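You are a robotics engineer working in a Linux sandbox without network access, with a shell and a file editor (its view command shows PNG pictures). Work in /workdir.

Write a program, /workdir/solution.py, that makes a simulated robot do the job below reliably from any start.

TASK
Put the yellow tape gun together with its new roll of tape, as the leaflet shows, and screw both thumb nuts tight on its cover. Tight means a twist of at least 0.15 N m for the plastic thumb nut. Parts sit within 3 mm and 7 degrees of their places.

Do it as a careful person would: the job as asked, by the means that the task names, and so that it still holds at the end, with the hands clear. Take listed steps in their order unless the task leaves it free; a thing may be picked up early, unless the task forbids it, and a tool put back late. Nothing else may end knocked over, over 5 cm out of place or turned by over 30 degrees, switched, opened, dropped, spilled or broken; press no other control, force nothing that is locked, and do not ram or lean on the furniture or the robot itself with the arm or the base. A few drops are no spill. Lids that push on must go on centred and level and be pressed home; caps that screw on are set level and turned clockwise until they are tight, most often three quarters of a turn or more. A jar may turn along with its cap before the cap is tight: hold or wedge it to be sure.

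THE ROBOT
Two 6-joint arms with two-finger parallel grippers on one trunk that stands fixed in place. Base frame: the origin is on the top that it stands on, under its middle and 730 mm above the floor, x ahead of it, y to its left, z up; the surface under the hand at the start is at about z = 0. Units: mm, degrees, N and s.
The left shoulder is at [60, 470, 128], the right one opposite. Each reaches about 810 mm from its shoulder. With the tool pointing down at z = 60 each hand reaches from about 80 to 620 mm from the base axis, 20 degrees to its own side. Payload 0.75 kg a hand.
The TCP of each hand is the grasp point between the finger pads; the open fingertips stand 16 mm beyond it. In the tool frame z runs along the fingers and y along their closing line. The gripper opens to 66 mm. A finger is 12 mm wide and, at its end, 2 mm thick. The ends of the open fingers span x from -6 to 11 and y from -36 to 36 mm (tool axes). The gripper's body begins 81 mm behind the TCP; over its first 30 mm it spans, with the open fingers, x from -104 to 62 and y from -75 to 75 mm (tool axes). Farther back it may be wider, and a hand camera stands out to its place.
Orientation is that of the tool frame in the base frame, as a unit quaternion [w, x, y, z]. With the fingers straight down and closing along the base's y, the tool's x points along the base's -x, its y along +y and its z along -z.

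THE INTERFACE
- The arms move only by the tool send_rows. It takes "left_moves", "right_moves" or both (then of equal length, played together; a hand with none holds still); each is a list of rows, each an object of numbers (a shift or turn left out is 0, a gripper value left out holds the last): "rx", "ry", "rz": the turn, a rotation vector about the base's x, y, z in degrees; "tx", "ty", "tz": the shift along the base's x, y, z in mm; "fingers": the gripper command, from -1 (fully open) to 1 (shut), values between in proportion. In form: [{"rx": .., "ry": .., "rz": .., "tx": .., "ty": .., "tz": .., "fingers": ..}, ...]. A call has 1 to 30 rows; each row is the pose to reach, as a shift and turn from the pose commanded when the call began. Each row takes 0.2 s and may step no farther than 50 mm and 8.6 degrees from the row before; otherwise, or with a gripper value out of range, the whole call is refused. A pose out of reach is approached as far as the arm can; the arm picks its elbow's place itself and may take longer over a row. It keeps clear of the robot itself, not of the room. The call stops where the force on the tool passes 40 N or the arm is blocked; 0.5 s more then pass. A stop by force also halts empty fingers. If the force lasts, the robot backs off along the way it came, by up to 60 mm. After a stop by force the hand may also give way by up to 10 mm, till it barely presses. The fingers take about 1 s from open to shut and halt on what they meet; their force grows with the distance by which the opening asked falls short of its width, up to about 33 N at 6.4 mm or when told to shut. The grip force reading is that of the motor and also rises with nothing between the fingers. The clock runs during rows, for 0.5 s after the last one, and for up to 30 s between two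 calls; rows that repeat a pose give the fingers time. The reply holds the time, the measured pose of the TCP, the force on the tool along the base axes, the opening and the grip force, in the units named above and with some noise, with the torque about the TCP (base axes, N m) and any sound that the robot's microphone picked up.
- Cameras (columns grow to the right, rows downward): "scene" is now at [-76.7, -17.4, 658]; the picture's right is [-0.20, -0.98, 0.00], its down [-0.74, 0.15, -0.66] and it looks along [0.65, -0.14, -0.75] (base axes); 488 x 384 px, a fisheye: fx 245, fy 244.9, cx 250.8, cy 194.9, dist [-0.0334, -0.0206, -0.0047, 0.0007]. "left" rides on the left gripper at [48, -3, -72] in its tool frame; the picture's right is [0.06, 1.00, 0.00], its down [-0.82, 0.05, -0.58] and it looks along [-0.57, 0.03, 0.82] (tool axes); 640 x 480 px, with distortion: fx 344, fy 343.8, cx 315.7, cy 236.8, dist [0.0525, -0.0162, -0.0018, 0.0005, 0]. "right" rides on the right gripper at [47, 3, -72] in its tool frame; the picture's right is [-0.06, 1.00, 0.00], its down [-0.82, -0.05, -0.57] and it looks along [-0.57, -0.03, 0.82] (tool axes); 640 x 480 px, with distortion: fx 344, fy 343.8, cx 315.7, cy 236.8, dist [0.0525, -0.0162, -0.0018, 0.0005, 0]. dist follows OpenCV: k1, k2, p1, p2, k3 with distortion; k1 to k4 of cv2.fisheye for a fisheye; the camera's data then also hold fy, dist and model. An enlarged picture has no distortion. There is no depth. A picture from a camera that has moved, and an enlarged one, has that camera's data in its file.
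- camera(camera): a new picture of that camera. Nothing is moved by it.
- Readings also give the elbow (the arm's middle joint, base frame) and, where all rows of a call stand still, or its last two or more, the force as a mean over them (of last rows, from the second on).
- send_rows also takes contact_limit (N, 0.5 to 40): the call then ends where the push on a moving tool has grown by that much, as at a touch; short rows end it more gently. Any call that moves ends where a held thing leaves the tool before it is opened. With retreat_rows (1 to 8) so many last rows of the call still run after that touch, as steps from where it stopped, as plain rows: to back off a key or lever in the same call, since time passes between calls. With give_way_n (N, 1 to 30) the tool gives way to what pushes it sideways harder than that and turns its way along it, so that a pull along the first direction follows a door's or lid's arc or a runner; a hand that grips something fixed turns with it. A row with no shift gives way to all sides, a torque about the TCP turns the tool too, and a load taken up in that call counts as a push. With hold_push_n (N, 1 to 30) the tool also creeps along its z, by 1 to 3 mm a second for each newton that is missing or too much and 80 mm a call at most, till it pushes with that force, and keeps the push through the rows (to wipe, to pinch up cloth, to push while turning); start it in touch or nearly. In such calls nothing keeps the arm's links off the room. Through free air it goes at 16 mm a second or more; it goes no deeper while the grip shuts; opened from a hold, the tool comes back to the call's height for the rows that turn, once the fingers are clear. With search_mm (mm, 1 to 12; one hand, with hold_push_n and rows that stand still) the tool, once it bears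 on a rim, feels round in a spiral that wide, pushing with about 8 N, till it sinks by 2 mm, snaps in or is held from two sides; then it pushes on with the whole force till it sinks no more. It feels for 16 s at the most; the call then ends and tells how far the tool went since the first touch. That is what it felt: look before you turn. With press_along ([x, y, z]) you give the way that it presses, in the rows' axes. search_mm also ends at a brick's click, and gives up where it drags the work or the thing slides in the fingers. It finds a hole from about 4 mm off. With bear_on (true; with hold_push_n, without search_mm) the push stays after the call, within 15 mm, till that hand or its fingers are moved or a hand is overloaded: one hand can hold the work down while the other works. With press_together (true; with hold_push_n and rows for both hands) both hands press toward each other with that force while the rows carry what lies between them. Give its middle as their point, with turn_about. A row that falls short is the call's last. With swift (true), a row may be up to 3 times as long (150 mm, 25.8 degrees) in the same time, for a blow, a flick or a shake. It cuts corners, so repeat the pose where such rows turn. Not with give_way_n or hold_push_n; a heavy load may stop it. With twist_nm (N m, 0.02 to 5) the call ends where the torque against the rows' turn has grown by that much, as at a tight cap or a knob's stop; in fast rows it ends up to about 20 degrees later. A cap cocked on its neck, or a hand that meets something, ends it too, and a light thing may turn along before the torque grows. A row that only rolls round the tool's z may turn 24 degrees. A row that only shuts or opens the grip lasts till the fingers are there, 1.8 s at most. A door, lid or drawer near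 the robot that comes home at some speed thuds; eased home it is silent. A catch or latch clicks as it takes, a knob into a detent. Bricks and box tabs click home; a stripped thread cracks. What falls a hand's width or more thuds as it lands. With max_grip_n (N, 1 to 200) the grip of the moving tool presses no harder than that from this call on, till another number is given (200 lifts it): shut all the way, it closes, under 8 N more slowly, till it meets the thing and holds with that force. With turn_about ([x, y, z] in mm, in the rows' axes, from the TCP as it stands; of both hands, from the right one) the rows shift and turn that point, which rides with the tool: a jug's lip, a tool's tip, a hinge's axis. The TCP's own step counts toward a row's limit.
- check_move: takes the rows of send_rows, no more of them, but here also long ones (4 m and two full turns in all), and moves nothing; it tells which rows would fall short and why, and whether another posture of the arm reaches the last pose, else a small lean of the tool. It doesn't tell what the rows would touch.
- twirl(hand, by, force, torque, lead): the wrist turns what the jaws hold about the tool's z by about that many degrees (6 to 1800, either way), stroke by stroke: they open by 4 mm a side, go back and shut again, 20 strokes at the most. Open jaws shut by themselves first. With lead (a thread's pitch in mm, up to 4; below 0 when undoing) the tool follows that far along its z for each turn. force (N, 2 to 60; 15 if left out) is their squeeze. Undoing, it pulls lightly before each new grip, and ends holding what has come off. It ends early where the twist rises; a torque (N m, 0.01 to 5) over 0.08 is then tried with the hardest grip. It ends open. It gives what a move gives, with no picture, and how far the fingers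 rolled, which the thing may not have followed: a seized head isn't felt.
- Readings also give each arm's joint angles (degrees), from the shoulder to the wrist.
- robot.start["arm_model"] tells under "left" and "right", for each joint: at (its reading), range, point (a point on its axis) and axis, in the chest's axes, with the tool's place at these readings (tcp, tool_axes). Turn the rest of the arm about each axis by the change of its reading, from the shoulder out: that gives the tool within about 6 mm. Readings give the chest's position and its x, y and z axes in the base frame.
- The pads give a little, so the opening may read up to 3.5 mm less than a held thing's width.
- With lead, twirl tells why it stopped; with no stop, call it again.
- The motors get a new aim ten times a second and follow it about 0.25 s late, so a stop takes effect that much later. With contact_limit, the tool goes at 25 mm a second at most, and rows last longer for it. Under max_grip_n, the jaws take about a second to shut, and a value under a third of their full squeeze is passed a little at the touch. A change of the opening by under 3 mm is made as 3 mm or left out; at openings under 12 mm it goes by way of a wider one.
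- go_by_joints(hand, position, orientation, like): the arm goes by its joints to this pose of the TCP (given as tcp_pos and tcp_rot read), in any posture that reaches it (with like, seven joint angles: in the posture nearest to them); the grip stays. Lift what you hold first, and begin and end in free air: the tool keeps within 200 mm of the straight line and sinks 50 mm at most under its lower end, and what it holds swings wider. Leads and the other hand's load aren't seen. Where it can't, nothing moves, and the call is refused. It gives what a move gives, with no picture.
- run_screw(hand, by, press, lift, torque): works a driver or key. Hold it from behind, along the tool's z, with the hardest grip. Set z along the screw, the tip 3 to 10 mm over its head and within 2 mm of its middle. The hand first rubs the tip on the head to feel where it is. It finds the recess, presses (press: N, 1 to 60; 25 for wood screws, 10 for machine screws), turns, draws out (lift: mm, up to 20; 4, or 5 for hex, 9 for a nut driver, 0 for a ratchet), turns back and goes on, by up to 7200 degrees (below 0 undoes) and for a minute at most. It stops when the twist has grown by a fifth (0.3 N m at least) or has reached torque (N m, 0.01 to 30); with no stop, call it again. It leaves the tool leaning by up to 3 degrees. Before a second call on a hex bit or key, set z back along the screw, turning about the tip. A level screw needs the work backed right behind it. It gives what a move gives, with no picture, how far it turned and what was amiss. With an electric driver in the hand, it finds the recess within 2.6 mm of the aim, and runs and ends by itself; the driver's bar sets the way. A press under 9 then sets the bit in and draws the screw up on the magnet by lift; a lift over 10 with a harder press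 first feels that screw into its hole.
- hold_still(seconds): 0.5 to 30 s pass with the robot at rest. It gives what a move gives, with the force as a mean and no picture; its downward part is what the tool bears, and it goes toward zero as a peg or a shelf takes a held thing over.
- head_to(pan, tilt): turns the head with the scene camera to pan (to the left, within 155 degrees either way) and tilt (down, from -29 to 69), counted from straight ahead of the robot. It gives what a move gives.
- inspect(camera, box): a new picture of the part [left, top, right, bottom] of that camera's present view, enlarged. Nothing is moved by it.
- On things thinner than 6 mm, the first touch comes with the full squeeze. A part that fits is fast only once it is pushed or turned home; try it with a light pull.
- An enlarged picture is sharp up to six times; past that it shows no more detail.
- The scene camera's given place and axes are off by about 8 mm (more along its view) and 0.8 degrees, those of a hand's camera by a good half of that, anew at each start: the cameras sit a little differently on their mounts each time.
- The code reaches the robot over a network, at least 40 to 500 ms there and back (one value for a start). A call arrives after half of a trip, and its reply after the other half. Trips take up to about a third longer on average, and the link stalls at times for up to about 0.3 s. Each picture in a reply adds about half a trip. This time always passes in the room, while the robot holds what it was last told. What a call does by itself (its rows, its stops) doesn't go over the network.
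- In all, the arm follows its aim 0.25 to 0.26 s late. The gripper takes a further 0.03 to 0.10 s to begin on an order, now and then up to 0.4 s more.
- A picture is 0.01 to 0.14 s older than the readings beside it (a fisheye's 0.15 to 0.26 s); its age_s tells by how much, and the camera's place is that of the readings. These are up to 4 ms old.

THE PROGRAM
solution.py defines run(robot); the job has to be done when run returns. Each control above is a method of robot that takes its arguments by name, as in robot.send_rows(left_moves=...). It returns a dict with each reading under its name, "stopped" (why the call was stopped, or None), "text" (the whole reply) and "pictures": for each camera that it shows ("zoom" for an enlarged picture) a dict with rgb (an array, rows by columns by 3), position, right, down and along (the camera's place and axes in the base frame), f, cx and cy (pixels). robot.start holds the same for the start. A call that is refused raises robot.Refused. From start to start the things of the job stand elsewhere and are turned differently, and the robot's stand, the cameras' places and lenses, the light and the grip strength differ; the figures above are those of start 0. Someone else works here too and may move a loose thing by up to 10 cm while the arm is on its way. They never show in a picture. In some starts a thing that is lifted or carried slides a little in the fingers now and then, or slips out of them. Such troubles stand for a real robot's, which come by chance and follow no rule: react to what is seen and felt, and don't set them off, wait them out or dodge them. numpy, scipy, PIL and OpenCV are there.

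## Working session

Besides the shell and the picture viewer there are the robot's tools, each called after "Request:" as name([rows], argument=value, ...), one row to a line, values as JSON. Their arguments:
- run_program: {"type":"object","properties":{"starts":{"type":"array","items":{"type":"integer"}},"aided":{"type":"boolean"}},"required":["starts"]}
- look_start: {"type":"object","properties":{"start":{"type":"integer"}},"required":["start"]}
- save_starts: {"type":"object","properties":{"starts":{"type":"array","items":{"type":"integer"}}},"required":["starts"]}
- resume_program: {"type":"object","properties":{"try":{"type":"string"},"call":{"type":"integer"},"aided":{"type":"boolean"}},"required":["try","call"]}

Start 0 reads:
clock: 0.0
left_tcp_pos: [289.8, 12.7, 224.6]
left_tcp_rot: [-0.004, 0.0, 1.0, 0.006]
left_force: [-1.8, 3.7, -2.7]
left_torque: [-0.04, -0.02, 0.02]
left_opening: 66.1
left_grip_force: 0.0
left_joint angles: [63.3, 37.7, 0.0, 33.7, 0.0, 109.5, 63.2]
left_elbow: [163.0, 263.9, 329.1]
right_tcp_pos: [287.9, -381.3, 299.1]
right_tcp_rot: [-0.003, 0.0, 1.0, -0.002]
right_force: [-0.4, -0.2, 0.6]
right_torque: [0.02, 0.03, -0.01]
right_opening: 66.1
right_grip_force: 0.0
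right_joint angles: [21.3, -19.9, 0.0, 96.7, -0.1, 103.7, 21.3]
right_elbow: [17.1, -487.1, 429.9]
chest position: [-0.1, 0.0, 128.1]
chest axes: [[1.0, 0.0004, 0.0], [-0.0004, 1.0, 0.0], [0.0, 0.0, 1.0]]
head pan, tilt: [-11.8, 48.7]
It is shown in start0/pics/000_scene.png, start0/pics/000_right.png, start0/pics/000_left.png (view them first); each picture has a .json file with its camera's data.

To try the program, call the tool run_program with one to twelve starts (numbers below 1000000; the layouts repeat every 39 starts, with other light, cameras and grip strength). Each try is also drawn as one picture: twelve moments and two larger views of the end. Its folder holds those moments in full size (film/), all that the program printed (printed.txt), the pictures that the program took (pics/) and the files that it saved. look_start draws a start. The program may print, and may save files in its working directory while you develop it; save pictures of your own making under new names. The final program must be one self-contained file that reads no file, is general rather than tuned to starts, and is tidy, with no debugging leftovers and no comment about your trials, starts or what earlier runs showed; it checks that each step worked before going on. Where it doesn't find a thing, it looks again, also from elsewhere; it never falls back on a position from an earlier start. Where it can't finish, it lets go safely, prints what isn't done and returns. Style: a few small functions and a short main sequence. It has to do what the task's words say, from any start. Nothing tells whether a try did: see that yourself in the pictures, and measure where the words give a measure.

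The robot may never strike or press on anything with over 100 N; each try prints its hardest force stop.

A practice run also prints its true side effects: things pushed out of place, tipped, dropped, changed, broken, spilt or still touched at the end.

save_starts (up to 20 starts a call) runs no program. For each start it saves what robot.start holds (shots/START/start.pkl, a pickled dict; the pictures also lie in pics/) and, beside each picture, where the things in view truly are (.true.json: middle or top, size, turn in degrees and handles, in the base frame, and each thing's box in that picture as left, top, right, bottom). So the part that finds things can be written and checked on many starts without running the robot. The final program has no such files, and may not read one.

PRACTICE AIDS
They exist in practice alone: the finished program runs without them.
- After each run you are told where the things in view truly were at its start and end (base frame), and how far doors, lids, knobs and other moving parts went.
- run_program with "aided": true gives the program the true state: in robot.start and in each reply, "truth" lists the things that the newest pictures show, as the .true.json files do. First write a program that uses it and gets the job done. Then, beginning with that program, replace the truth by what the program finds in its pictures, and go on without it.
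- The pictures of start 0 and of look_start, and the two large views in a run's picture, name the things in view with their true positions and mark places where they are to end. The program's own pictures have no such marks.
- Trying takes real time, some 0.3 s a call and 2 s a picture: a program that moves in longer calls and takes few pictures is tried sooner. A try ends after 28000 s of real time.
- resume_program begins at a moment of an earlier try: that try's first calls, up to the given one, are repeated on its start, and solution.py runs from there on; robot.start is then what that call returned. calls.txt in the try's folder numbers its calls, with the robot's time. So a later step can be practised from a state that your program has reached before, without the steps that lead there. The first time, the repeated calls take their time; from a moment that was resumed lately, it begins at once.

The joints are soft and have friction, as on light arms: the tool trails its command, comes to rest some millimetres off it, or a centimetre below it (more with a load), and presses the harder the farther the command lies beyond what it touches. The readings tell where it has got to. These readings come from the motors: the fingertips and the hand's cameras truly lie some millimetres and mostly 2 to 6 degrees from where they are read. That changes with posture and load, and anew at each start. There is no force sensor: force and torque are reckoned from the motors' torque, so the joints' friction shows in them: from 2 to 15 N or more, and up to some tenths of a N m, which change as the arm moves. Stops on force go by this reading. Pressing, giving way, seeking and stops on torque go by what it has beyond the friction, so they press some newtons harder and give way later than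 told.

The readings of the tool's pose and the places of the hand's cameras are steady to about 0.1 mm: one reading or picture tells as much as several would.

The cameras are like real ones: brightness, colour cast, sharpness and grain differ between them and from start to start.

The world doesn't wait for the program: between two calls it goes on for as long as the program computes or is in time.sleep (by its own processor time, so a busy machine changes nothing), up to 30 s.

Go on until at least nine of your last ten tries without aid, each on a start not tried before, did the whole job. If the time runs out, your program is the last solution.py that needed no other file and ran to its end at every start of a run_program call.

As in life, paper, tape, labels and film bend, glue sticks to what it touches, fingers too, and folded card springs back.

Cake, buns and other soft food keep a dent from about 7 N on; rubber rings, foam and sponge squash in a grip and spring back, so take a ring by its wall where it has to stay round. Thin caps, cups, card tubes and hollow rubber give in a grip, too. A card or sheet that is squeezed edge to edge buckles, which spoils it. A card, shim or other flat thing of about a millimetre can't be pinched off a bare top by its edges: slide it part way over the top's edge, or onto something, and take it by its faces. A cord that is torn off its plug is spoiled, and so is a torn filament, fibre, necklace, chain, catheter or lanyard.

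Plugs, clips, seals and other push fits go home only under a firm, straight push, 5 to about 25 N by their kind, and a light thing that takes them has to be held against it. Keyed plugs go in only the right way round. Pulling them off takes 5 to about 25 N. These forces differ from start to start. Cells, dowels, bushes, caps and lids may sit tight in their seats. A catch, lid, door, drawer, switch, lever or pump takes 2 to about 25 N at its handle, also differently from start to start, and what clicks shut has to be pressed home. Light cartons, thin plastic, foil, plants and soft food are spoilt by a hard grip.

```bash
cd /workdir && ls -laR . | head -60 && cat start0/pics/*.json | head -200; nproc; python3 -c "import cv2, numpy, scipy; print(cv2.__version__, numpy.__version__, scipy.__version__)"
```

```text
.:
total 16
drwxr-xr-x  4 agent agent 4096 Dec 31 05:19 .
drwxr-xr-x 22 root  root  4096 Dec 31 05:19 ..
drwxr-xr-x  2 agent agent 4096 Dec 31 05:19 pics
drwxr-xr-x  3 agent agent 4096 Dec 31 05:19 start0

./pics:
total 8
drwxr-xr-x 2 agent agent 4096 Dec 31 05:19 .
drwxr-xr-x 4 agent agent 4096 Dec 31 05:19 ..

./start0:
total 12
drwxr-xr-x 3 agent agent 4096 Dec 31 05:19 .
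drwxr-xr-x 4 agent agent 4096 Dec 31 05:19 ..
drwxr-xr-x 2 agent agent 4096 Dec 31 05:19 pics

./start0/pics:
total 1000
drwxr-xr-x 2 agent agent   4096 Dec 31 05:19 .
drwxr-xr-x 3 agent agent   4096 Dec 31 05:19 ..
-rw-r--r-- 1 agent agent    272 Jan  1  1970 000_left.json
-rw-r--r-- 1 agent agent 377303 Jan  1  1970 000_left.png
-rw-r--r-- 1 agent agent    276 Jan  1  1970 000_right.json
-rw-r--r-- 1 agent agent 333159 Jan  1  1970 000_right.png
-rw-r--r-- 1 agent agent    273 Jan  1  1970 000_scene.json
-rw-r--r-- 1 agent agent 284593 Jan  1  1970 000_scene.png
{"position": [242.7, 8.1, 296.1], "right": [-0.0602, 0.9981, 0.0122], "down": [0.8207, 0.0426, 0.5697], "along": [0.5681, 0.0443, -0.8217], "f": 344.0, "cx": 315.7, "cy": 236.8, "fy": 343.8, "dist": [0.0525, -0.0162, -0.0018, 0.0005, 0], "model": "radial", "age_s": 0.032}{"position": [240.4, -377.4, 371.1], "right": [0.0588, 0.9983, -0.0051], "down": [0.8203, -0.0454, 0.5703], "along": [0.569, -0.0377, -0.8215], "f": 344.0, "cx": 315.7, "cy": 236.8, "fy": 343.8, "dist": [0.0525, -0.0162, -0.0018, 0.0005, 0], "model": "radial", "age_s": 0.056}{"position": [-76.7, -17.4, 658.0], "right": [-0.2048, -0.9788, 0.0], "down": [-0.7354, 0.1539, -0.6599], "along": [0.646, -0.1351, -0.7513], "f": 245.0, "cx": 250.8, "cy": 194.9, "fy": 244.9, "dist": [-0.0334, -0.0206, -0.0047, 0.0007], "model": "fisheye", "age_s": 0.209}2
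4.12.0 2.3.5 1.16.1
```

View /workdir/start0/pics/000_scene.png

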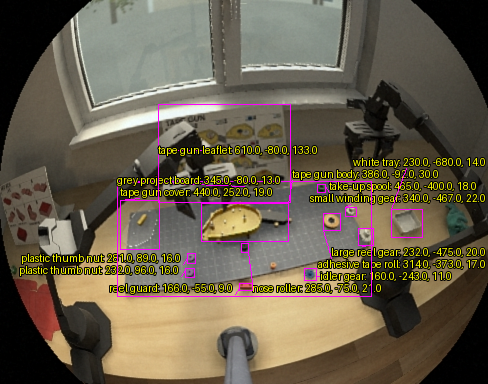

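View /workdir/start0/pics/000_right.png

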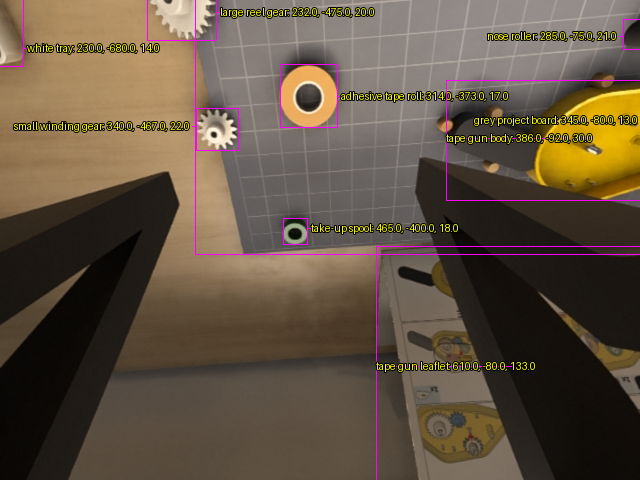

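View /workdir/start0/pics/000_left.png

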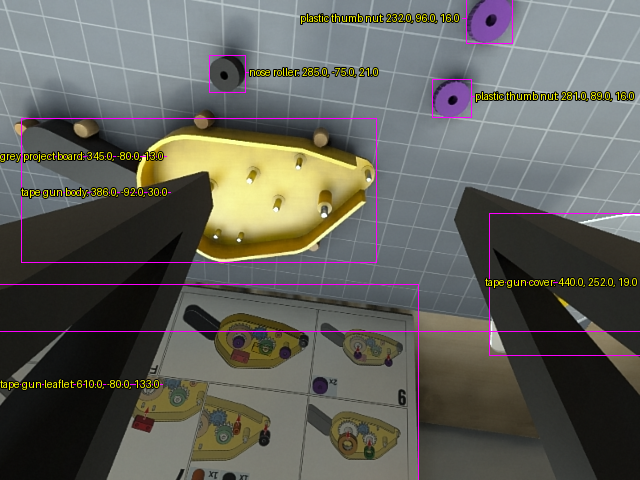

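Request:
save_starts(starts=[0,1,2,3,4,5,6,7,8,9,10,11,12,13,14,15,16,17,18,19])

```text
shots/0: start.pkl, pics/000_scene.true.json, pics/000_right.true.json, pics/000_left.true.json
shots/1: start.pkl, pics/000_scene.true.json, pics/000_right.true.json, pics/000_left.true.json
shots/2: start.pkl, pics/000_scene.true.json, pics/000_right.true.json, pics/000_left.true.json
shots/3: start.pkl, pics/000_scene.true.json, pics/000_right.true.json, pics/000_left.true.json
shots/4: start.pkl, pics/000_scene.true.json, pics/000_right.true.json, pics/000_left.true.json
shots/5: start.pkl, pics/000_scene.true.json, pics/000_right.true.json, pics/000_left.true.json
shots/6: start.pkl, pics/000_scene.true.json, pics/000_right.true.json, pics/000_left.true.json
shots/7: start.pkl, pics/000_scene.true.json, pics/000_right.true.json, pics/000_left.true.json
shots/8: start.pkl, pics/000_scene.true.json, pics/000_right.true.json, pics/000_left.true.json
shots/9: start.pkl, pics/000_scene.true.json, pics/000_right.true.json, pics/000_left.true.json
shots/10: start.pkl, pics/000_scene.true.json, pics/000_right.true.json, pics/000_left.true.json
shots/11: start.pkl, pics/000_scene.true.json, pics/000_right.true.json, pics/000_left.true.json
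shots/12: start.pkl, pics/000_scene.true.json, pics/000_right.true.json, pics/000_left.true.json
shots/13: start.pkl, pics/000_scene.true.json, pics/000_right.true.json, pics/000_left.true.json
shots/14: start.pkl, pics/000_scene.true.json, pics/000_right.true.json, pics/000_left.true.json
shots/15: start.pkl, pics/000_scene.true.json, pics/000_right.true.json, pics/000_left.true.json
shots/16: start.pkl, pics/000_scene.true.json, pics/000_right.true.json, pics/000_left.true.json
shots/17: start.pkl, pics/000_scene.true.json, pics/000_right.true.json, pics/000_left.true.json
shots/18: start.pkl, pics/000_scene.true.json, pics/000_right.true.json, pics/000_left.true.json
shots/19: start.pkl, pics/000_scene.true.json, pics/000_right.true.json, pics/000_left.true.json
```

```bash
cd /workdir && ls shots/0 shots/0/pics; cat shots/0/pics/000_scene.true.json; echo; python3 -c "
import pickle
d=pickle.load(open('shots/0/start.pkl','rb'))
for k,v in d.items():
    if k=='pictures':
        for c,p in v.items(): print(c,{a:(b.shape if hasattr(b,'shape') and a=='rgb' else b) for a,b in p.items()})
    else: print(k,repr(v))
"; free -g; pip list 2>/dev/null; which gcc g++ cc
```

```text
shots/0:
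pics
start.pkl

shots/0/pics:
000_left.json
000_left.png
000_left.true.json
000_right.json
000_right.png
000_right.true.json
000_scene.json
000_scene.png
000_scene.true.json
{"time_s": 0.0, "things": [{"name": "large reel gear", "centre": [232.0, -475.0, 20.0], "size": [60.0, 59.0, 21.0], "yaw": -119.0, "tilt": 20, "foot_top_z": [-4.0, 44.0], "box": [358, 228, 373, 245]}, {"name": "idler gear", "centre": [160.0, -243.0, 11.0], "size": [34.0, 34.0, 21.0], "yaw": -3.0, "tilt": 0, "foot_top_z": [0.0, 21.0], "box": [304, 268, 316, 280]}, {"name": "small winding gear", "centre": [340.0, -467.0, 22.0], "size": [40.0, 39.0, 21.0], "yaw": 64.0, "tilt": 0, "foot_top_z": [11.0, 32.0], "box": [345, 207, 356, 216]}, {"name": "adhesive tape roll", "centre": [314.0, -373.0, 17.0], "size": [54.0, 54.0, 13.0], "yaw": -20.0, "tilt": 0, "foot_top_z": [11.0, 24.0], "box": [323, 213, 340, 230]}, {"name": "take-up spool", "centre": [465.0, -400.0, 18.0], "size": [29.0, 29.0, 14.0], "yaw": 125.0, "tilt": 0, "foot_top_z": [11.0, 25.0], "box": [317, 184, 325, 192]}, {"name": "nose roller", "centre": [285.0, -75.0, 21.0], "size": [21.0, 21.0, 19.0], "yaw": 110.0, "tilt": 0, "foot_top_z": [11.0, 30.0], "box": [241, 243, 248, 252]}, {"name": "reel guard", "centre": [166.0, -55.0, 9.0], "size": [36.0, 14.0, 18.0], "yaw": -102.0, "tilt": 0, "foot_top_z": [0.0, 18.0], "box": [239, 283, 252, 290]}, {"name": "tape gun cover", "centre": [440.0, 252.0, 19.0], "size": [195.0, 120.0, 16.0], "yaw": 147.0, "tilt": 0, "foot_top_z": [11.0, 27.0], "box": [120, 200, 159, 249]}, {"name": "plastic thumb nut", "centre": [281.0, 89.0, 16.0], "size": [24.0, 24.0, 10.0], "yaw": 127.0, "tilt": 0, "foot_top_z": [11.0, 21.0], "box": [187, 253, 195, 263]}, {"name": "plastic thumb nut", "centre": [232.0, 96.0, 16.0], "size":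 [24.0, 24.0, 10.0], "yaw": -38.0, "tilt": 0, "foot_top_z": [11.0, 21.0], "box": [185, 268, 194, 277]}, {"name": "grey project board", "centre": [345.0, -80.0, 13.0], "size": [780.0, 310.0, 25.0], "yaw": -90.0, "tilt": 0, "foot_top_z": [0.0, 25.0], "box": [117, 181, 371, 296]}, {"name": "tape gun body", "centre": [386.0, -92.0, 30.0], "size": [280.0, 120.0, 38.0], "yaw": -90.0, "tilt": 0, "foot_top_z": [11.0, 49.0], "box": [201, 203, 288, 241]}, {"name": "tape gun leaflet", "centre": [610.0, -80.0, 133.0], "size": [420.0, 193.0, 265.0], "yaw": -90.0, "tilt": 0, "foot_top_z": [0.0, 265.0], "box": [158, 104, 290, 202]}, {"name": "white tray", "centre": [230.0, -680.0, 14.0], "size": [110.0, 85.0, 28.0], "yaw": -90.0, "tilt": 0, "foot_top_z": [0.0, 28.0], "box": [391, 209, 422, 237]}]}
stopped None
text 'clock: 0.0\nleft_tcp_pos: [289.8, 12.7, 224.6]\nleft_tcp_rot: [-0.004, 0.0, 1.0, 0.006]\nleft_force: [-1.8, 3.7, -2.7]\nleft_torque: [-0.04, -0.02, 0.02]\nleft_opening: 66.1\nleft_grip_force: 0.0\nleft_joint angles: [63.3, 37.7, 0.0, 33.7, 0.0, 109.5, 63.2]\nleft_elbow: [163.0, 263.9, 329.1]\nright_tcp_pos: [287.9, -381.3, 299.1]\nright_tcp_rot: [-0.003, 0.0, 1.0, -0.002]\nright_force: [-0.4, -0.2, 0.6]\nright_torque: [0.02, 0.03, -0.01]\nright_opening: 66.1\nright_grip_force: 0.0\nright_joint angles: [21.3, -19.9, 0.0, 96.7, -0.1, 103.7, 21.3]\nright_elbow: [17.1, -487.1, 429.9]\nchest position: [-0.1, 0.0, 128.1]\nchest axes: [[1.0, 0.0004, 0.0], [-0.0004, 1.0, 0.0], [0.0, 0.0, 1.0]]\nhead pan, tilt: [-11.8, 48.7]'
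clock 0.0
left_tcp_pos [289.8, 12.7, 224.6]
left_tcp_rot [-0.004, 0.0, 1.0, 0.006]
left_force [-1.8, 3.7, -2.7]
left_torque [-0.04, -0.02, 0.02]
left_opening 66.1
left_grip_force 0.0
left_joint angles [63.3, 37.7, 0.0, 33.7, 0.0, 109.5, 63.2]
left_elbow [163.0, 263.9, 329.1]
right_tcp_pos [287.9, -381.3, 299.1]
right_tcp_rot [-0.003, 0.0, 1.0, -0.002]
right_force [-0.4, -0.2, 0.6]
right_torque [0.02, 0.03, -0.01]
right_opening 66.1
right_grip_force 0.0
right_joint angles [21.3, -19.9, 0.0, 96.7, -0.1, 103.7, 21.3]
right_elbow [17.1, -487.1, 429.9]
chest position [-0.1, 0.0, 128.1]
chest axes [[1.0, 0.0004, 0.0], [-0.0004, 1.0, 0.0], [0.0, 0.0, 1.0]]
head pan, tilt [-11.8, 48.7]
scene {'position': array([-76.7, -17.4, 658. ]), 'right': array([-0.2048, -0.9788,  0.    ]), 'down': array([-0.7354,  0.1539, -0.6599]), 'along': array([ 0.646 , -0.1351, -0.7513]), 'f': 245.0, 'cx': 250.8, 'cy': 194.9, 'fy': 244.9, 'dist': array([-0.0334, -0.0206, -0.0047,  0.0007]), 'model': 'fisheye', 'age_s': 0.209, 'rgb': (384, 488, 3)}
right {'position': array([ 240.4, -377.4,  371.1]), 'right': array([ 0.0588,  0.9983, -0.0051]), 'down': array([ 0.8203, -0.0454,  0.5703]), 'along': array([ 0.569 , -0.0377, -0.8215]), 'f': 344.0, 'cx': 315.7, 'cy': 236.8, 'fy': 343.8, 'dist': array([ 0.0525, -0.0162, -0.0018,  0.0005,  0.    ]), 'model': 'radial', 'age_s': 0.056, 'rgb': (480, 640, 3)}
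left {'position': array([242.7,   8.1, 296.1]), 'right': array([-0.0602,  0.9981,  0.0122]), 'down': array([0.8207, 0.0426, 0.5697]), 'along': array([ 0.5681,  0.0443, -0.8217]), 'f': 344.0, 'cx': 315.7, 'cy': 236.8, 'fy': 343.8, 'dist': array([ 0.0525, -0.0162, -0.0018,  0.0005,  0.    ]), 'model': 'radial', 'age_s': 0.032, 'rgb': (480, 640, 3)}
arm_model {'left': {'at': [63.32, 37.72, 0.0, 33.67, 0.04, 109.46, 63.23], 'range': [[-175.0, 175.0], [-104.0, 70.0], [0.0, 0.0], [2.0, 178.0], [-175.0, 175.0], [-105.0, 126.0], [-175.0, 175.0]], 'point': [[60.0, 470.0, -48.0], [60.0, 470.0, 0.0], [60.0, 470.0, 0.0], [163.6, 263.9, 200.9], [248.7, 94.5, 264.7], [291.2, 9.9, 296.6], [290.5, 11.2, 191.9]], 'axis': [[0.0, 0.0, -1.0], [0.8935, 0.449, 0.0], [0.0, 0.0, 0.0], [0.8935, 0.449, 0.0], [-0.4255, 0.8468, -0.3191], [0.8936, 0.4488, -0.0007], [0.0073, -0.0129, 0.9999]], 'slides': [False, False, False, False, False, False, False], 'tcp': [289.8, 12.4, 96.9], 'tool_axes': [[-1.0, 0.001, 0.0065], [0.0011, 0.9999, 0.0129], [-0.0065, 0.0129, -0.9999]]}, 'right': {'at': [21.33, -19.92, 0.0, 96.68, -0.06, 103.67, 21.3], 'range': [[-175.0, 175.0], [-104.0, 70.0], [0.0, 0.0], [2.0, 178.0], [-175.0, 175.0], [-105.0, 126.0], [-175.0, 175.0]], 'point': [[60.0, -470.0, -48.0], [60.0, -470.0, 0.0], [60.0, -470.0, 0.0], [17.0, -486.8, 302.4], [198.3, -416.0, 348.2], [289.0, -380.6, 371.1], [288.3, -381.0, 266.3]], 'axis': [[0.0, 0.0, 1.0], [-0.3638, 0.9315, 0.0], [0.0, 0.0, 0.0], [-0.3638, 0.9315, 0.0], [0.9067, 0.3541, 0.2289], [-0.3636, 0.9316, -0.0011], [-0.0067, -0.0038, -1.0]], 'slides': [False, False, False, False, False, False, False], 'tcp': [287.7, -381.3, 171.3], 'tool_axes': [[-1.0, 0.0004, 0.0059], [0.0004, 1.0, -0.0038], [-0.0059, -0.0038, -1.0]]}}
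               total        used        free      shared  buff/cache   available
Mem:               3           0           3           0           0           3
Swap:              0           0           0which: no gcc in (/usr/local/sbin:/usr/local/bin:/usr/sbin:/usr/bin:/sbin:/bin)
which: no g++ in (/usr/local/sbin:/usr/local/bin:/usr/sbin:/usr/bin:/sbin:/bin)
which: no cc in (/usr/local/sbin:/usr/local/bin:/usr/sbin:/usr/bin:/sbin:/bin)
```

Request:
save_starts(starts=[20,21,22,23,24,25,26,27,28,29,30,31,32,33,34,35,36,37,38])

```text
shots/20: start.pkl, pics/000_scene.true.json, pics/000_right.true.json, pics/000_left.true.json
shots/21: start.pkl, pics/000_scene.true.json, pics/000_right.true.json, pics/000_left.true.json
shots/22: start.pkl, pics/000_scene.true.json, pics/000_right.true.json, pics/000_left.true.json
shots/23: start.pkl, pics/000_scene.true.json, pics/000_right.true.json, pics/000_left.true.json
shots/24: start.pkl, pics/000_scene.true.json, pics/000_right.true.json, pics/000_left.true.json
shots/25: start.pkl, pics/000_scene.true.json, pics/000_right.true.json, pics/000_left.true.json
shots/26: start.pkl, pics/000_scene.true.json, pics/000_right.true.json, pics/000_left.true.json
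shots/27: start.pkl, pics/000_scene.true.json, pics/000_right.true.json, pics/000_left.true.json
shots/28: start.pkl, pics/000_scene.true.json, pics/000_right.true.json, pics/000_left.true.json
shots/29: start.pkl, pics/000_scene.true.json, pics/000_right.true.json, pics/000_left.true.json
shots/30: start.pkl, pics/000_scene.true.json, pics/000_right.true.json, pics/000_left.true.json
shots/31: start.pkl, pics/000_scene.true.json, pics/000_right.true.json, pics/000_left.true.json
shots/32: start.pkl, pics/000_scene.true.json, pics/000_right.true.json, pics/000_left.true.json
shots/33: start.pkl, pics/000_scene.true.json, pics/000_right.true.json, pics/000_left.true.json
shots/34: start.pkl, pics/000_scene.true.json, pics/000_right.true.json, pics/000_left.true.json
shots/35: start.pkl, pics/000_scene.true.json, pics/000_right.true.json, pics/000_left.true.json
shots/36: start.pkl, pics/000_scene.true.json, pics/000_right.true.json, pics/000_left.true.json
shots/37: start.pkl, pics/000_scene.true.json, pics/000_right.true.json, pics/000_left.true.json
shots/38: start.pkl, pics/000_scene.true.json, pics/000_right.true.json, pics/000_left.true.json
```

```bash
cd /workdir && mkdir -p dev && cat > dev/truths.py <<'E'
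import json,pickle,numpy as np,collections
from PIL import Image
T=collections.defaultdict(list)
for s in range(39):
    seen={}
    for c in ['scene','left','right']:
        for t in json.load(open(f'shots/{s}/pics/000_{c}.true.json'))['things']:
            seen[(t['name'],tuple(t['centre']))]=t
    for t in seen.values(): T[t['name']].append((s,t))
for n,l in T.items():
    print(n,len(l))
    for s,t in l: print('  ',s,t['centre'],t['size'],t['yaw'],t['tilt'],t['foot_top_z'],{k:v for k,v in t.items() if k not in('name','centre','size','yaw','tilt','foot_top_z','box')} or '')
E
python3 dev/truths.py > dev/truths.txt; wc dev/truths.txt; python3 - <<'E'
import re
t=open('/workdir/dev/truths.txt').read().replace('.0','').replace(', ',',').replace('   ','')
print(t[:14000])
E
python3 - <<'E'
from PIL import Image
import pickle
for k in range(2):
    W=Image.new('RGB',(488*4,384*3))
    for i in range(12):
        d=pickle.load(open(f'/workdir/shots/{k*12+i}/start.pkl','rb'))
        W.paste(Image.fromarray(d['pictures']['scene']['rgb']),(i%4*488,i//4*384))
    W.save(f'/workdir/dev/m{k}.png')
E
```

```text
  570  6142 38267 dev/truths.txt
large reel gear 39
0 [232,-475,20] [60,59,21] -119 20 [-4,44] 
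1 [265,-463,22] [60,59,21] 33 0 [11,32] 
2 [227,-399,22] [60,59,21] 122 0 [11,32] 
3 [271,-408,22] [60,59,21] 86 0 [11,32] 
4 [161,-240,16] [60,59,21] 107 11 [-1,33] 
5 [258,-134,22] [60,59,21] -43 0 [11,32] 
6 [169,-317,17] [60,59,21] -121 13 [-3,36] 
7 [245,-351,22] [60,59,21] 109 0 [11,32] 
8 [212,-107,22] [60,59,21] -177 0 [11,32] 
9 [265,-155,22] [60,59,21] -90 0 [11,32] 
10 [195,-259,22] [60,59,21] 175 0 [11,32] 
11 [244,-479,19] [60,59,21] 24 18 [-3,41] 
12 [210,-463,22] [60,59,21] 51 0 [11,32] 
13 [285,-479,19] [60,59,21] 101 18 [-1,40] 
14 [168,-307,17] [60,59,21] 88 13 [0,34] 
15 [240,-358,22] [60,59,21] -15 0 [11,32] 
16 [161,-224,16] [60,59,21] -55 11 [-2,34] 
17 [230,-445,22] [60,59,21] 123 0 [11,32] 
18 [287,-474,21] [60,59,21] 20 22 [-3,45] 
19 [259,-209,22] [60,59,21] -21 0 [11,32] 
20 [152,-271,11] [60,59,21] 20 0 [0,21] 
21 [281,-425,22] [60,59,21] 25 0 [11,32] 
22 [213,-512,22] [60,59,21] -98 0 [11,32] 
23 [156,-305,11] [60,59,21] -129 0 [0,21] 
24 [222,-467,22] [60,59,21] 45 0 [11,32] 
25 [167,-243,17] [60,59,21] -176 13 [0,34] 
26 [168,-364,17] [60,59,21] -105 13 [-1,35] 
27 [245,-357,22] [60,59,21] 114 0 [11,32] 
28 [225,-478,19] [60,59,21] -40 18 [-4,42] 
29 [255,-326,22] [60,59,21] -60 0 [11,32] 
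30 [253,-406,22] [60,59,21] -163 0 [11,32] 
31 [291,-544,22] [60,59,21] -137 0 [11,32] 
32 [217,-348,22] [60,59,21] -176 0 [11,32] 
33 [184,-340,20] [60,59,21] -130 20 [-4,44] 
34 [254,-351,22] [60,59,21] 37 0 [11,32] 
35 [255,-355,22] [60,59,21] 89 0 [11,32] 
36 [199,-414,22] [60,59,21] -156 0 [11,32] 
37 [281,-126,22] [60,59,21] -3 0 [11,32] 
38 [147,-252,11] [60,59,21] -1 0 [0,21] 
idler gear 39
0 [160,-243,11] [34,34,21] -3 0 [0,21] 
1 [171,-320,16] [34,34,21] 28 19 [-2,33] 
2 [290,-222,22] [34,34,21] -180 0 [11,32] 
3 [237,-33,22] [34,34,21] -32 0 [11,32] 
4 [182,-326,18] [34,34,21] 132 34 [-4,40] 
5 [151,-248,11] [34,34,21] -164 0 [0,21] 
6 [291,-437,22] [34,34,21] 115 0 [11,32] 
7 [199,-242,22] [34,34,21] -107 0 [11,32] 
8 [233,-225,22] [34,34,21] -74 0 [11,32] 
9 [198,-70,22] [34,34,21] 16 0 [11,32] 
10 [227,-355,22] [34,34,21] -47 0 [11,32] 
11 [191,-290,22] [34,34,21] 28 0 [11,32] 
12 [202,-356,22] [34,34,21] 149 0 [11,32] 
13 [255,-333,22] [34,34,21] 136 0 [11,32] 
14 [259,-118,22] [34,34,21] -40 0 [11,32] 
15 [208,-273,22] [34,34,21] -18 0 [11,32] 
16 [183,-392,19] [34,34,21] 63 37 [-4,41] 
17 [168,-131,11] [34,34,21] -41 0 [0,21] 
18 [196,-15,22] [34,34,21] 158 0 [11,32] 
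19 [223,-427,19] [34,34,21] 172 36 [-2,39] 
20 [153,-10,11] [34,34,21] -145 0 [0,21] 
21 [243,-189,22] [34,34,21] -166 0 [11,32] 
22 [284,-517,22] [34,34,21] -92 0 [11,32] 
23 [254,-454,22] [34,34,21] 73 0 [11,32] 
24 [199,-365,22] [34,34,21] 59 0 [11,32] 
25 [236,-250,22] [34,34,21] 83 0 [11,32] 
26 [198,8,22] [34,34,21] -166 0 [11,32] 
27 [274,-121,22] [34,34,21] -173 0 [11,32] 
28 [233,-332,22] [34,34,21] 27 0 [11,32] 
29 [171,-285,16] [34,34,21] 36 19 [-2,33] 
30 [262,16,22] [34,34,21] -150 0 [11,32] 
31 [279,-367,22] [34,34,21] -26 0 [11,32] 
32 [183,-67,19] [34,34,21] -67 36 [-4,41] 
33 [225,-238,22] [34,34,21] -45 0 [11,32] 
34 [176,-203,16] [34,34,21] 66 23 [-2,35] 
35 [175,-152,16] [34,34,21] 19 22 [-2,34] 
36 [274,-341,22] [34,34,21] 54 0 [11,32] 
37 [208,-251,22] [34,34,21] -100 0 [11,32] 
38 [231,-213,22] [34,34,21] -58 0 [11,32] 
small winding gear 39
0 [340,-467,22] [40,39,21] 64 0 [11,32] 
1 [343,-349,22] [40,39,21] 91 0 [11,32] 
2 [313,-488,16] [40,39,21] -156 18 [-2,34] 
3 [345,-265,22] [40,39,21] -90 0 [11,32] 
4 [330,-414,22] [40,39,21] -97 0 [11,32] 
5 [328,-418,22] [40,39,21] -146 0 [11,32] 
6 [436,-504,22] [40,39,21] -40 0 [11,32] 
7 [489,-351,22] [40,39,21] -104 0 [11,32] 
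8 [409,-354,22] [40,39,21] 106 0 [11,32] 
9 [377,-436,22] [40,39,21] -16 0 [11,32] 
10 [358,-477,22] [40,39,21] 93 0 [11,32] 
11 [302,-378,22] [40,39,21] -69 0 [11,32] 
12 [391,-481,17] [40,39,21] 39 23 [-3,38] 
13 [490,-391,22] [40,39,21] 117 0 [11,32] 
14 [472,-464,22] [40,39,21] -142 0 [11,32] 
15 [325,-476,20] [40,39,21] -35 34 [-4,44] 
16 [329,-459,22] [40,39,21] -133 0 [11,32] 
17 [318,-538,16] [40,39,21] -162 18 [-2,34] 
18 [349,-341,22] [40,39,21] 164 0 [11,32] 
19 [356,-302,22] [40,39,21] -13 0 [11,32] 
20 [493,-379,22] [40,39,21] 110 0 [11,32] 
21 [388,-444,22] [40,39,21] 155 0 [11,32] 
22 [348,-447,22] [40,39,21] -174 0 [11,32] 
23 [327,-379,22] [40,39,21] -123 0 [11,32] 
24 [449,-527,19] [40,39,21] 45 31 [-4,42] 
25 [388,-321,22] [40,39,21] 106 0 [11,32] 
26 [301,-381,22] [40,39,21] 69 0 [11,32] 
27 [351,-388,22] [40,39,21] 11 0 [11,32] 
28 [349,-464,22] [40,39,21] 109 0 [11,32] 
29 [385,-345,22] [40,39,21] 42 0 [11,32] 
30 [388,-322,22] [40,39,21] -26 0 [11,32] 
31 [394,-486,22] [40,39,21] -72 0 [11,32] 
32 [465,-342,22] [40,39,21] -131 0 [11,32] 
33 [384,-358,22] [40,39,21] -113 0 [11,32] 
34 [434,-462,22] [40,39,21] 163 0 [11,32] 
35 [378,-389,22] [40,39,21] 88 0 [11,32] 
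36 [458,-429,22] [40,39,21] 105 0 [11,32] 
37 [326,-476,20] [40,39,21] -162 33 [-3,42] 
38 [347,-427,19] [40,39,21] 24 31 [-3,42] 
adhesive tape roll 39
0 [314,-373,17] [54,54,13] -20 0 [11,24] 
1 [450,-388,17] [54,54,13] -105 0 [11,24] 
2 [441,-341,17] [54,54,13] -124 0 [11,24] 
3 [369,-401,17] [54,54,13] -118 0 [11,24] 
4 [456,-398,17] [54,54,13] -56 0 [11,24] 
5 [516,-318,13] [54,54,13] 117 15 [-3,29] 
6 [441,-426,17] [54,54,13] -143 0 [11,24] 
7 [422,-458,17] [54,54,13] -58 0 [11,24] 
8 [507,-446,15] [54,54,13] -20 20 [-2,33] 
9 [455,-515,17] [54,54,13] -40 0 [11,24] 
10 [438,-473,17] [54,54,13] 146 0 [11,24] 
11 [478,-463,17] [54,54,13] 18 0 [11,24] 
12 [510,-418,14] [54,54,13] -152 18 [-3,32] 
13 [414,-427,17] [54,54,13] 2 0 [11,24] 
14 [395,-422,17] [54,54,13] 169 0 [11,24] 
15 [464,-465,17] [54,54,13] -147 0 [11,24] 
16 [449,-367,17] [54,54,13] 151 0 [11,24] 
17 [396,-480,17] [54,54,13] -136 0 [11,24] 
18 [372,-443,17] [54,54,13] -81 0 [11,24] 
19 [465,-417,17] [54,54,13] 163 0 [11,24] 
20 [316,-355,17] [54,54,13] 87 0 [11,24] 
21 [493,-375,17] [54,54,13] 124 0 [11,24] 
22 [494,-489,17] [54,54,13] -9 0 [11,24] 
23 [452,-512,17] [54,54,13] -96 0 [11,24] 
24 [343,-533,14] [54,54,13] -32 17 [-3,31] 
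25 [449,-402,17] [54,54,13] 37 0 [11,24] 
26 [398,-383,17] [54,54,13] 79 0 [11,24] 
27 [483,-514,17] [54,54,13] -91 0 [11,24] 
28 [452,-451,17] [54,54,13] -121 0 [11,24] 
29 [514,-416,14] [54,54,13] 38 16 [-3,30] 
30 [471,-421,17] [54,54,13] 15 0 [11,24] 
31 [490,-483,17] [54,54,13] -96 0 [11,24] 
32 [397,-481,14] [54,54,13] -143 17 [-3,32] 
33 [505,-431,16] [54,54,13] 14 22 [-2,34] 
34 [407,-353,17] [54,54,13] 6 0 [11,24] 
35 [299,-531,14] [54,54,13] -7 17 [-1,29] 
36 [442,-556,17] [54,54,13] -144 0 [11,24] 
37 [370,-393,17] [54,54,13] 57 0 [11,24] 
38 [495,-370,17] [54,54,13] 159 0 [11,24] 
take-up spool 37
0 [465,-400,18] [29,29,14] 125 0 [11,25] 
2 [441,-463,18] [29,29,14] -119 0 [11,25] 
3 [453,-356,18] [29,29,14] 119 0 [11,25] 
4 [407,-317,18] [29,29,14] 29 0 [11,25] 
5 [457,-412,18] [29,29,14] -144 0 [11,25] 
6 [342,-367,18] [29,29,14] -52 0 [11,25] 
7 [351,-324,18] [29,29,14] 137 0 [11,25] 
8 [490,-340,18] [29,29,14] -14 0 [11,25] 
9 [448,-397,18] [29,29,14] 76 0 [11,25] 
11 [459,-395,18] [29,29,14] -28 0 [11,25] 
12 [293,-73,18] [29,29,14] 163 0 [11,25] 
13 [352,-378,18] [29,29,14] 27 0 [11,25] 
14 [344,-357,18] [29,29,14] 47 0 [11,25] 
15 [486,-354,18] [29,29,14] -117 0 [11,25] 
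16 [291,-376,18] [29,29,14] 177 0 [11,25] 
17 [382,-362,18] [29,29,14] 38 0 [11,25] 
18 [443,-348,18] [29,29,14] 101 0 [11,25] 
19 [462,-259,18] [29,29,14] 156 0 [11,25] 
20 [362,-433,18] [29,29,14] -169 0 [11,25] 
21 [298,-310,18] [29,29,14] 76 0 [11,25] 
22 [509,-401,13] [29,29,14] -158 32 [-2,29] 
23 [489,-425,18] [29,29,14] -49 0 [11,25] 
24 [507,-430,14] [29,29,14] -173 37 [-1,29] 
25 [405,-478,14] [29,29,14] 58 36 [-3,31] 
26 [493,-291,18] [29,29,14] 179 0 [11,25] 
27 [485,-431,18] [29,29,14] 154 0 [11,25] 
28 [348,-409,18] [29,29,14] -16 0 [11,25] 
29 [391,-481,13] [29,29,14] 6 28 [-1,27] 
30 [466,-322,18] [29,29,14] -177 0 [11,25] 
31 [458,-564,18] [29,29,14] 165 0 [11,25] 
32 [484,-425,18] [29,29,14] -100 0 [11,25] 
33 [292,-466,18] [29,29,14] 172 0 [11,25] 
34 [511,-395,13] [29,29,14] -10 29 [-1,27] 
35 [470,-426,18] [29,29,14] -25 0 [11,25] 
36 [370,-490,18] [29,29,14] -108 0 [11,25] 
37 [489,-346,18] [29,29,14] 60 0 [11,25] 
38 [398,-260,18] [29,29,14] 167 0 [11,25] 
nose roller 38
0 [285,-75,21] [21,21,19] 110 0 [11,30] 
1 [278,140,21] [21,21,19] -128 0 [11,30] 
2 [200,-177,21] [21,21,19] 171 0 [11,30] 
3 [242,-178,21] [21,21,19] 108 0 [11,30] 
4 [175,38,10] [21,21,19] 119 0 [0,19] 
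5 [246,-26,21] [21,21,19] 113 0 [11,30] 
6 [156,84,10] [21,21,19] -96 0 [0,19] 
7 [268,-216,21] [21,21,19] -2 0 [11,30] 
8 [207,197,21] [21,21,19] 68 0 [11,30] 
9 [152,-225,10] [21,21,19] 27 0 [0,19] 
10 [166,23,10] [21,21,19] 90 90 [-4,23] 
11 [270,69,21] [21,21,19] 84 0 [11,30] 
13 [192,68,21] [21,21,19] -134 0 [11,30] 
14 [163,-46,10] [21,21,19] -47 0 [0,19] 
15 [168,52,10] [21,21,19] -35 0 [0,19] 
16 [282,22,21] [21,21,19] -84 0 [11,30] 
17 [167,58,10] [21,21,19] -79 0 [0,19] 
18 [163,-301,10] [21,21,19] 110 0 [0,19] 
19 [202,-35,21] [21,21,19] 47 0 [11,30] 
20 [219,-40,21] [21,21,19] -126 0 [11,30] 
21 [161,208,10] [21,21,19] 43 0 [0,19] 
22 [234,-256,21] [21,21,19] 125 0 [11,30] 
23 [245,-359,21] [21,21,19] -122 0 [11,30] 
24 [179,21,10] [21,21,19] 71 0 [0,19] 
25 [286,-198,21] [21,21,19] -128 0 [11,30] 
26 [264,216,21] [21,21,19] -36 0 [11,30] 
27 [158,-381,10] [21,21,19] -44 0 [0,19] 
28 [160,1,10] [21,21,19] -81 0 [0,19] 
29 [171,-234,10] [21,21,19] 92 90 [-4,23] 
30 [193,-225,21] [21,21,19] -122 0 [11,30] 
31 [161,83,10] [21,21,19] 11 0 [0,19] 
32 [170,105,10] [21,21,19] 98 90 [-4,23] 
33 [208,121,21] [21,21,19] -171 0 [11,30] 
34 [169,-342,10] [21,21,19] -100 0 [0,19] 
35 [217,-43,21] [21,21,19] 16 0 [11,30] 
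36 [150,68,10] [21,21,19] -12 0 [0,19] 
37 [200,-441,21] [21,21,19] -90 0 [11,30] 
38 [160,189,10] [21,21,19] 8 0 [0,19] 
reel guard 39
0 [166,-55,9] [36,14,18] -102 0 [0,18] 
1 [210,225,20] [36,14,18] 61 0 [11,29] 
2 [223,-261,20] [36,14,18] 134 0 [11,29] 
3 [159,-134,9] [36,14,18] -95 0 [0,18] 
4 [197,-163,20] [36,14,18] 106 0 [11,29] 
5 [174,-108,7] [36,14,18] 113 90 [0,14] 
6 [259,-339,20] [36,14,18] -28 0 [11,29] 
7 [206,34,20] [36,14,18] -18 0 [11,29] 
8 [201,-32,20] [36,14,18] -34 0 [11,29] 
9 [160,135,9] [36,14,18] 134 0 [0,18] 
10 [166,-89,7] [36,14,18] 109 90 [0,14] 
11 [287,-161,20] [36,14,18] -113 0 [11,29] 
12 [246,-230,20] [36,14,18] -32 0 [11,29] 
13 [276,-55,20] [36,14,18] 96 0 [11,29] 
14 [154,174,9] [36,14,18] 21 0 [0,18] 
15 [254,51,20] [36,14,18] -96 0 [11,29] 
16 [153,-127,9] [36,14,18] 103 0 [0,18] 
17 [173,-260,9] [36,14,18] 100 0 [0,18] 
18 [235,-316,20] [36,14,18] -82 0 [11,29] 
19 [205,136,20] [36,14,18] -33 0 [11,29] 
20 [204,146,20] [36,14,18] -16 0 [11,29] 
21 [168,140,9] [36,14,18] -2 0 [0,18] 
22 [258,12,20] [36,14,18] 69 0 [11,29] 
23 [204,-36,20] [36,14,18] 173 0 [11,29] 
24 [155,-204,9] [36,14,18] -77 0 [0,18] 
25 [262,-64,20] [36,14,18] -79 0 [11,29] 
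26 [261,262,20] [36,14,18] -165 0 [11,29] 
27 [237,88,20] [36,14,18] 176 0 [11,29] 
28 [195,52,20] [36,14,18] -110 0 [11,29] 
29 [206,19,20] [36,14,18] 146 0 [11,29] 
30 [153,11,9] [36,14,18] 4 0 [0,18] 
31 [255,-57,20] [36,14,18] -176 0 [11,29] 
32 [290,27,20] [36,14,18] -179 0 [11,29] 
33 [168,-67,9] [36,14,18] 65 0 [0,18] 
34 [237,254,20] [36,14,18] 28 0 [11,29] 
35 [198,81,20] [36,14,18] 63 0 [11,29] 
36 [207,-165,20] [36,14,18] -12 0 [11,29] 
37 [162,125,7] [36,14,18] -136 90 [0,14] 
38 [259,246,20] [36,14,18] -131 0 [11,29] 
tape gun cover 39
0 [440,252,19] [195,120,16] 147 0 [11,27] 
1 [413,278,19] [195,120,16] -154 0 [11,27] 
2 [345,268,19] [195,120,16] 75 0 [11,27] 
3 [340,286,19] [195,120,16] 154 0 [11,27] 
4 [341,190,19] [195,120,16] 16 0 [11,27] 
5 [391,240,19] [195,120,16] -90 0 [11,27] 
6 [391,140,19] [195,120,16] -90 0 [11,27] 
7 [393,274,19] [195,120,16] 58 0 [11,27] 
8 [391,190,19] [195,120,16] -90 0 [11,27] 
9 [407,156,19] [195,120,16] 83 0 [11,27] 
10 [395,117,19] [195,120,16] 118 0 [11,27] 
11 [392,270,19] [195,120,16] -120 0 [11,27] 
12 [366,269,19] [195,120,16] 110 0 [11,27] 
13 [439,253,19] [195,120,16] -31 0 [11,27] 
14 [395,255,19] [195,120,16] -94 0 [11,27] 
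15 [384,203,19] [195,120,16] -166 0 [11,27] 
16 [353,198,19] [195,120,16] 14 0 [11,27] 
17 [379,175,19] [195,120,16] 72 0 [11,27] 
18 [398,275,19] [195,120,16] -180 0 [11,27] 
19 [386,303,19] [195,120,16] 114 0 [11,27] 
20 [342,276,19] [195,120,16] -90 0 [11,27] 
21 [456,240,19] [195,120,16] -20 0 [11,27] 
22 [391,140,19] [195,120,16] -90 0 [11,27] 
23 [438,182,19] [195,120,16] 89 0 [11,27] 
24 [440,204,19] [195,120,16] -95 0 [11,27] 
25 [347,284,19] [195,120,16] 98 0 [11,27] 
26 [391,240,19] [195,120,16] -90 0 [11,27] 
27 [391,140,19] [195,120,16] -90 0 [11,27] 
28 [454,231,19] [195,120,16] 180 0 [11,27] 
29 [326,229,19] [195,120,16] -50 0 [11,27] 
30 [370,277,19] [195,120,16] 173 0 [11,27] 
31 [395,171,19] [195,120,16] -150 0 [11,27] 
32 [398,254,19] [195,120,16] 27 0 [11,27] 
33 [382,227,19] [195,120,16] 76 0 [11,27] 
34 [419,254,19] [195,120,16] -84 0 [11,27] 
35 [424,205,19] [195,120,16] -161 0 [11,27] 
36 [415,173,19] [195,120,16] 84 0 [11,27] 
37 [412,262,19] [195,120,16] -114 0 [11,27] 
38 [450,292,19] [195,120,16] 166 0 [11,27] 
plastic thumb nut 74
0 [281,89,16] [24,24,10] 127 0 [11,21] 
0 [232,96,16] [24,24,10] -38 0 [11,21] 
1 [148,102,5] [24,24,10] -15 0 [0,10] 
1 [148,-178,5] [24,24,10] -170 0 [0,10] 
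2 [210,273,16] [24,24,10] 0 0 [11,21] 
2 [80,68,5] [24,24,10] -147 0 [0,10] 
3 [191,261,16] [24,24,10] 130 0 [11,21] 
3 [266,90,16] [24,24,10] -104 0 [11,21] 
4 [145,-171,5] [24,24,10] -6 0 [0,10] 
4 [279,52,16] [24,24,10] 69 0 [11,21] 
5 [77,115,5] [24,24,10] 141 0 [0,10] 
5 [193,-22,16] [24,24,10] 124 0 [11,21] 
6 [252,-202,16] [24,24,10] -154 0 [11,21] 
6 [247,222,16] [24,24,10] 146 0 [11,21] 
7 [106,205,5] [24,24,10] 4 0 [0,10] 
7 [164,-54,5] [24,24,10] 115 0 [0,10] 
8 [258,170,16] [24,24,10] 113 0 [11,21] 
8 [273,43,16] [24,24,10] 
```

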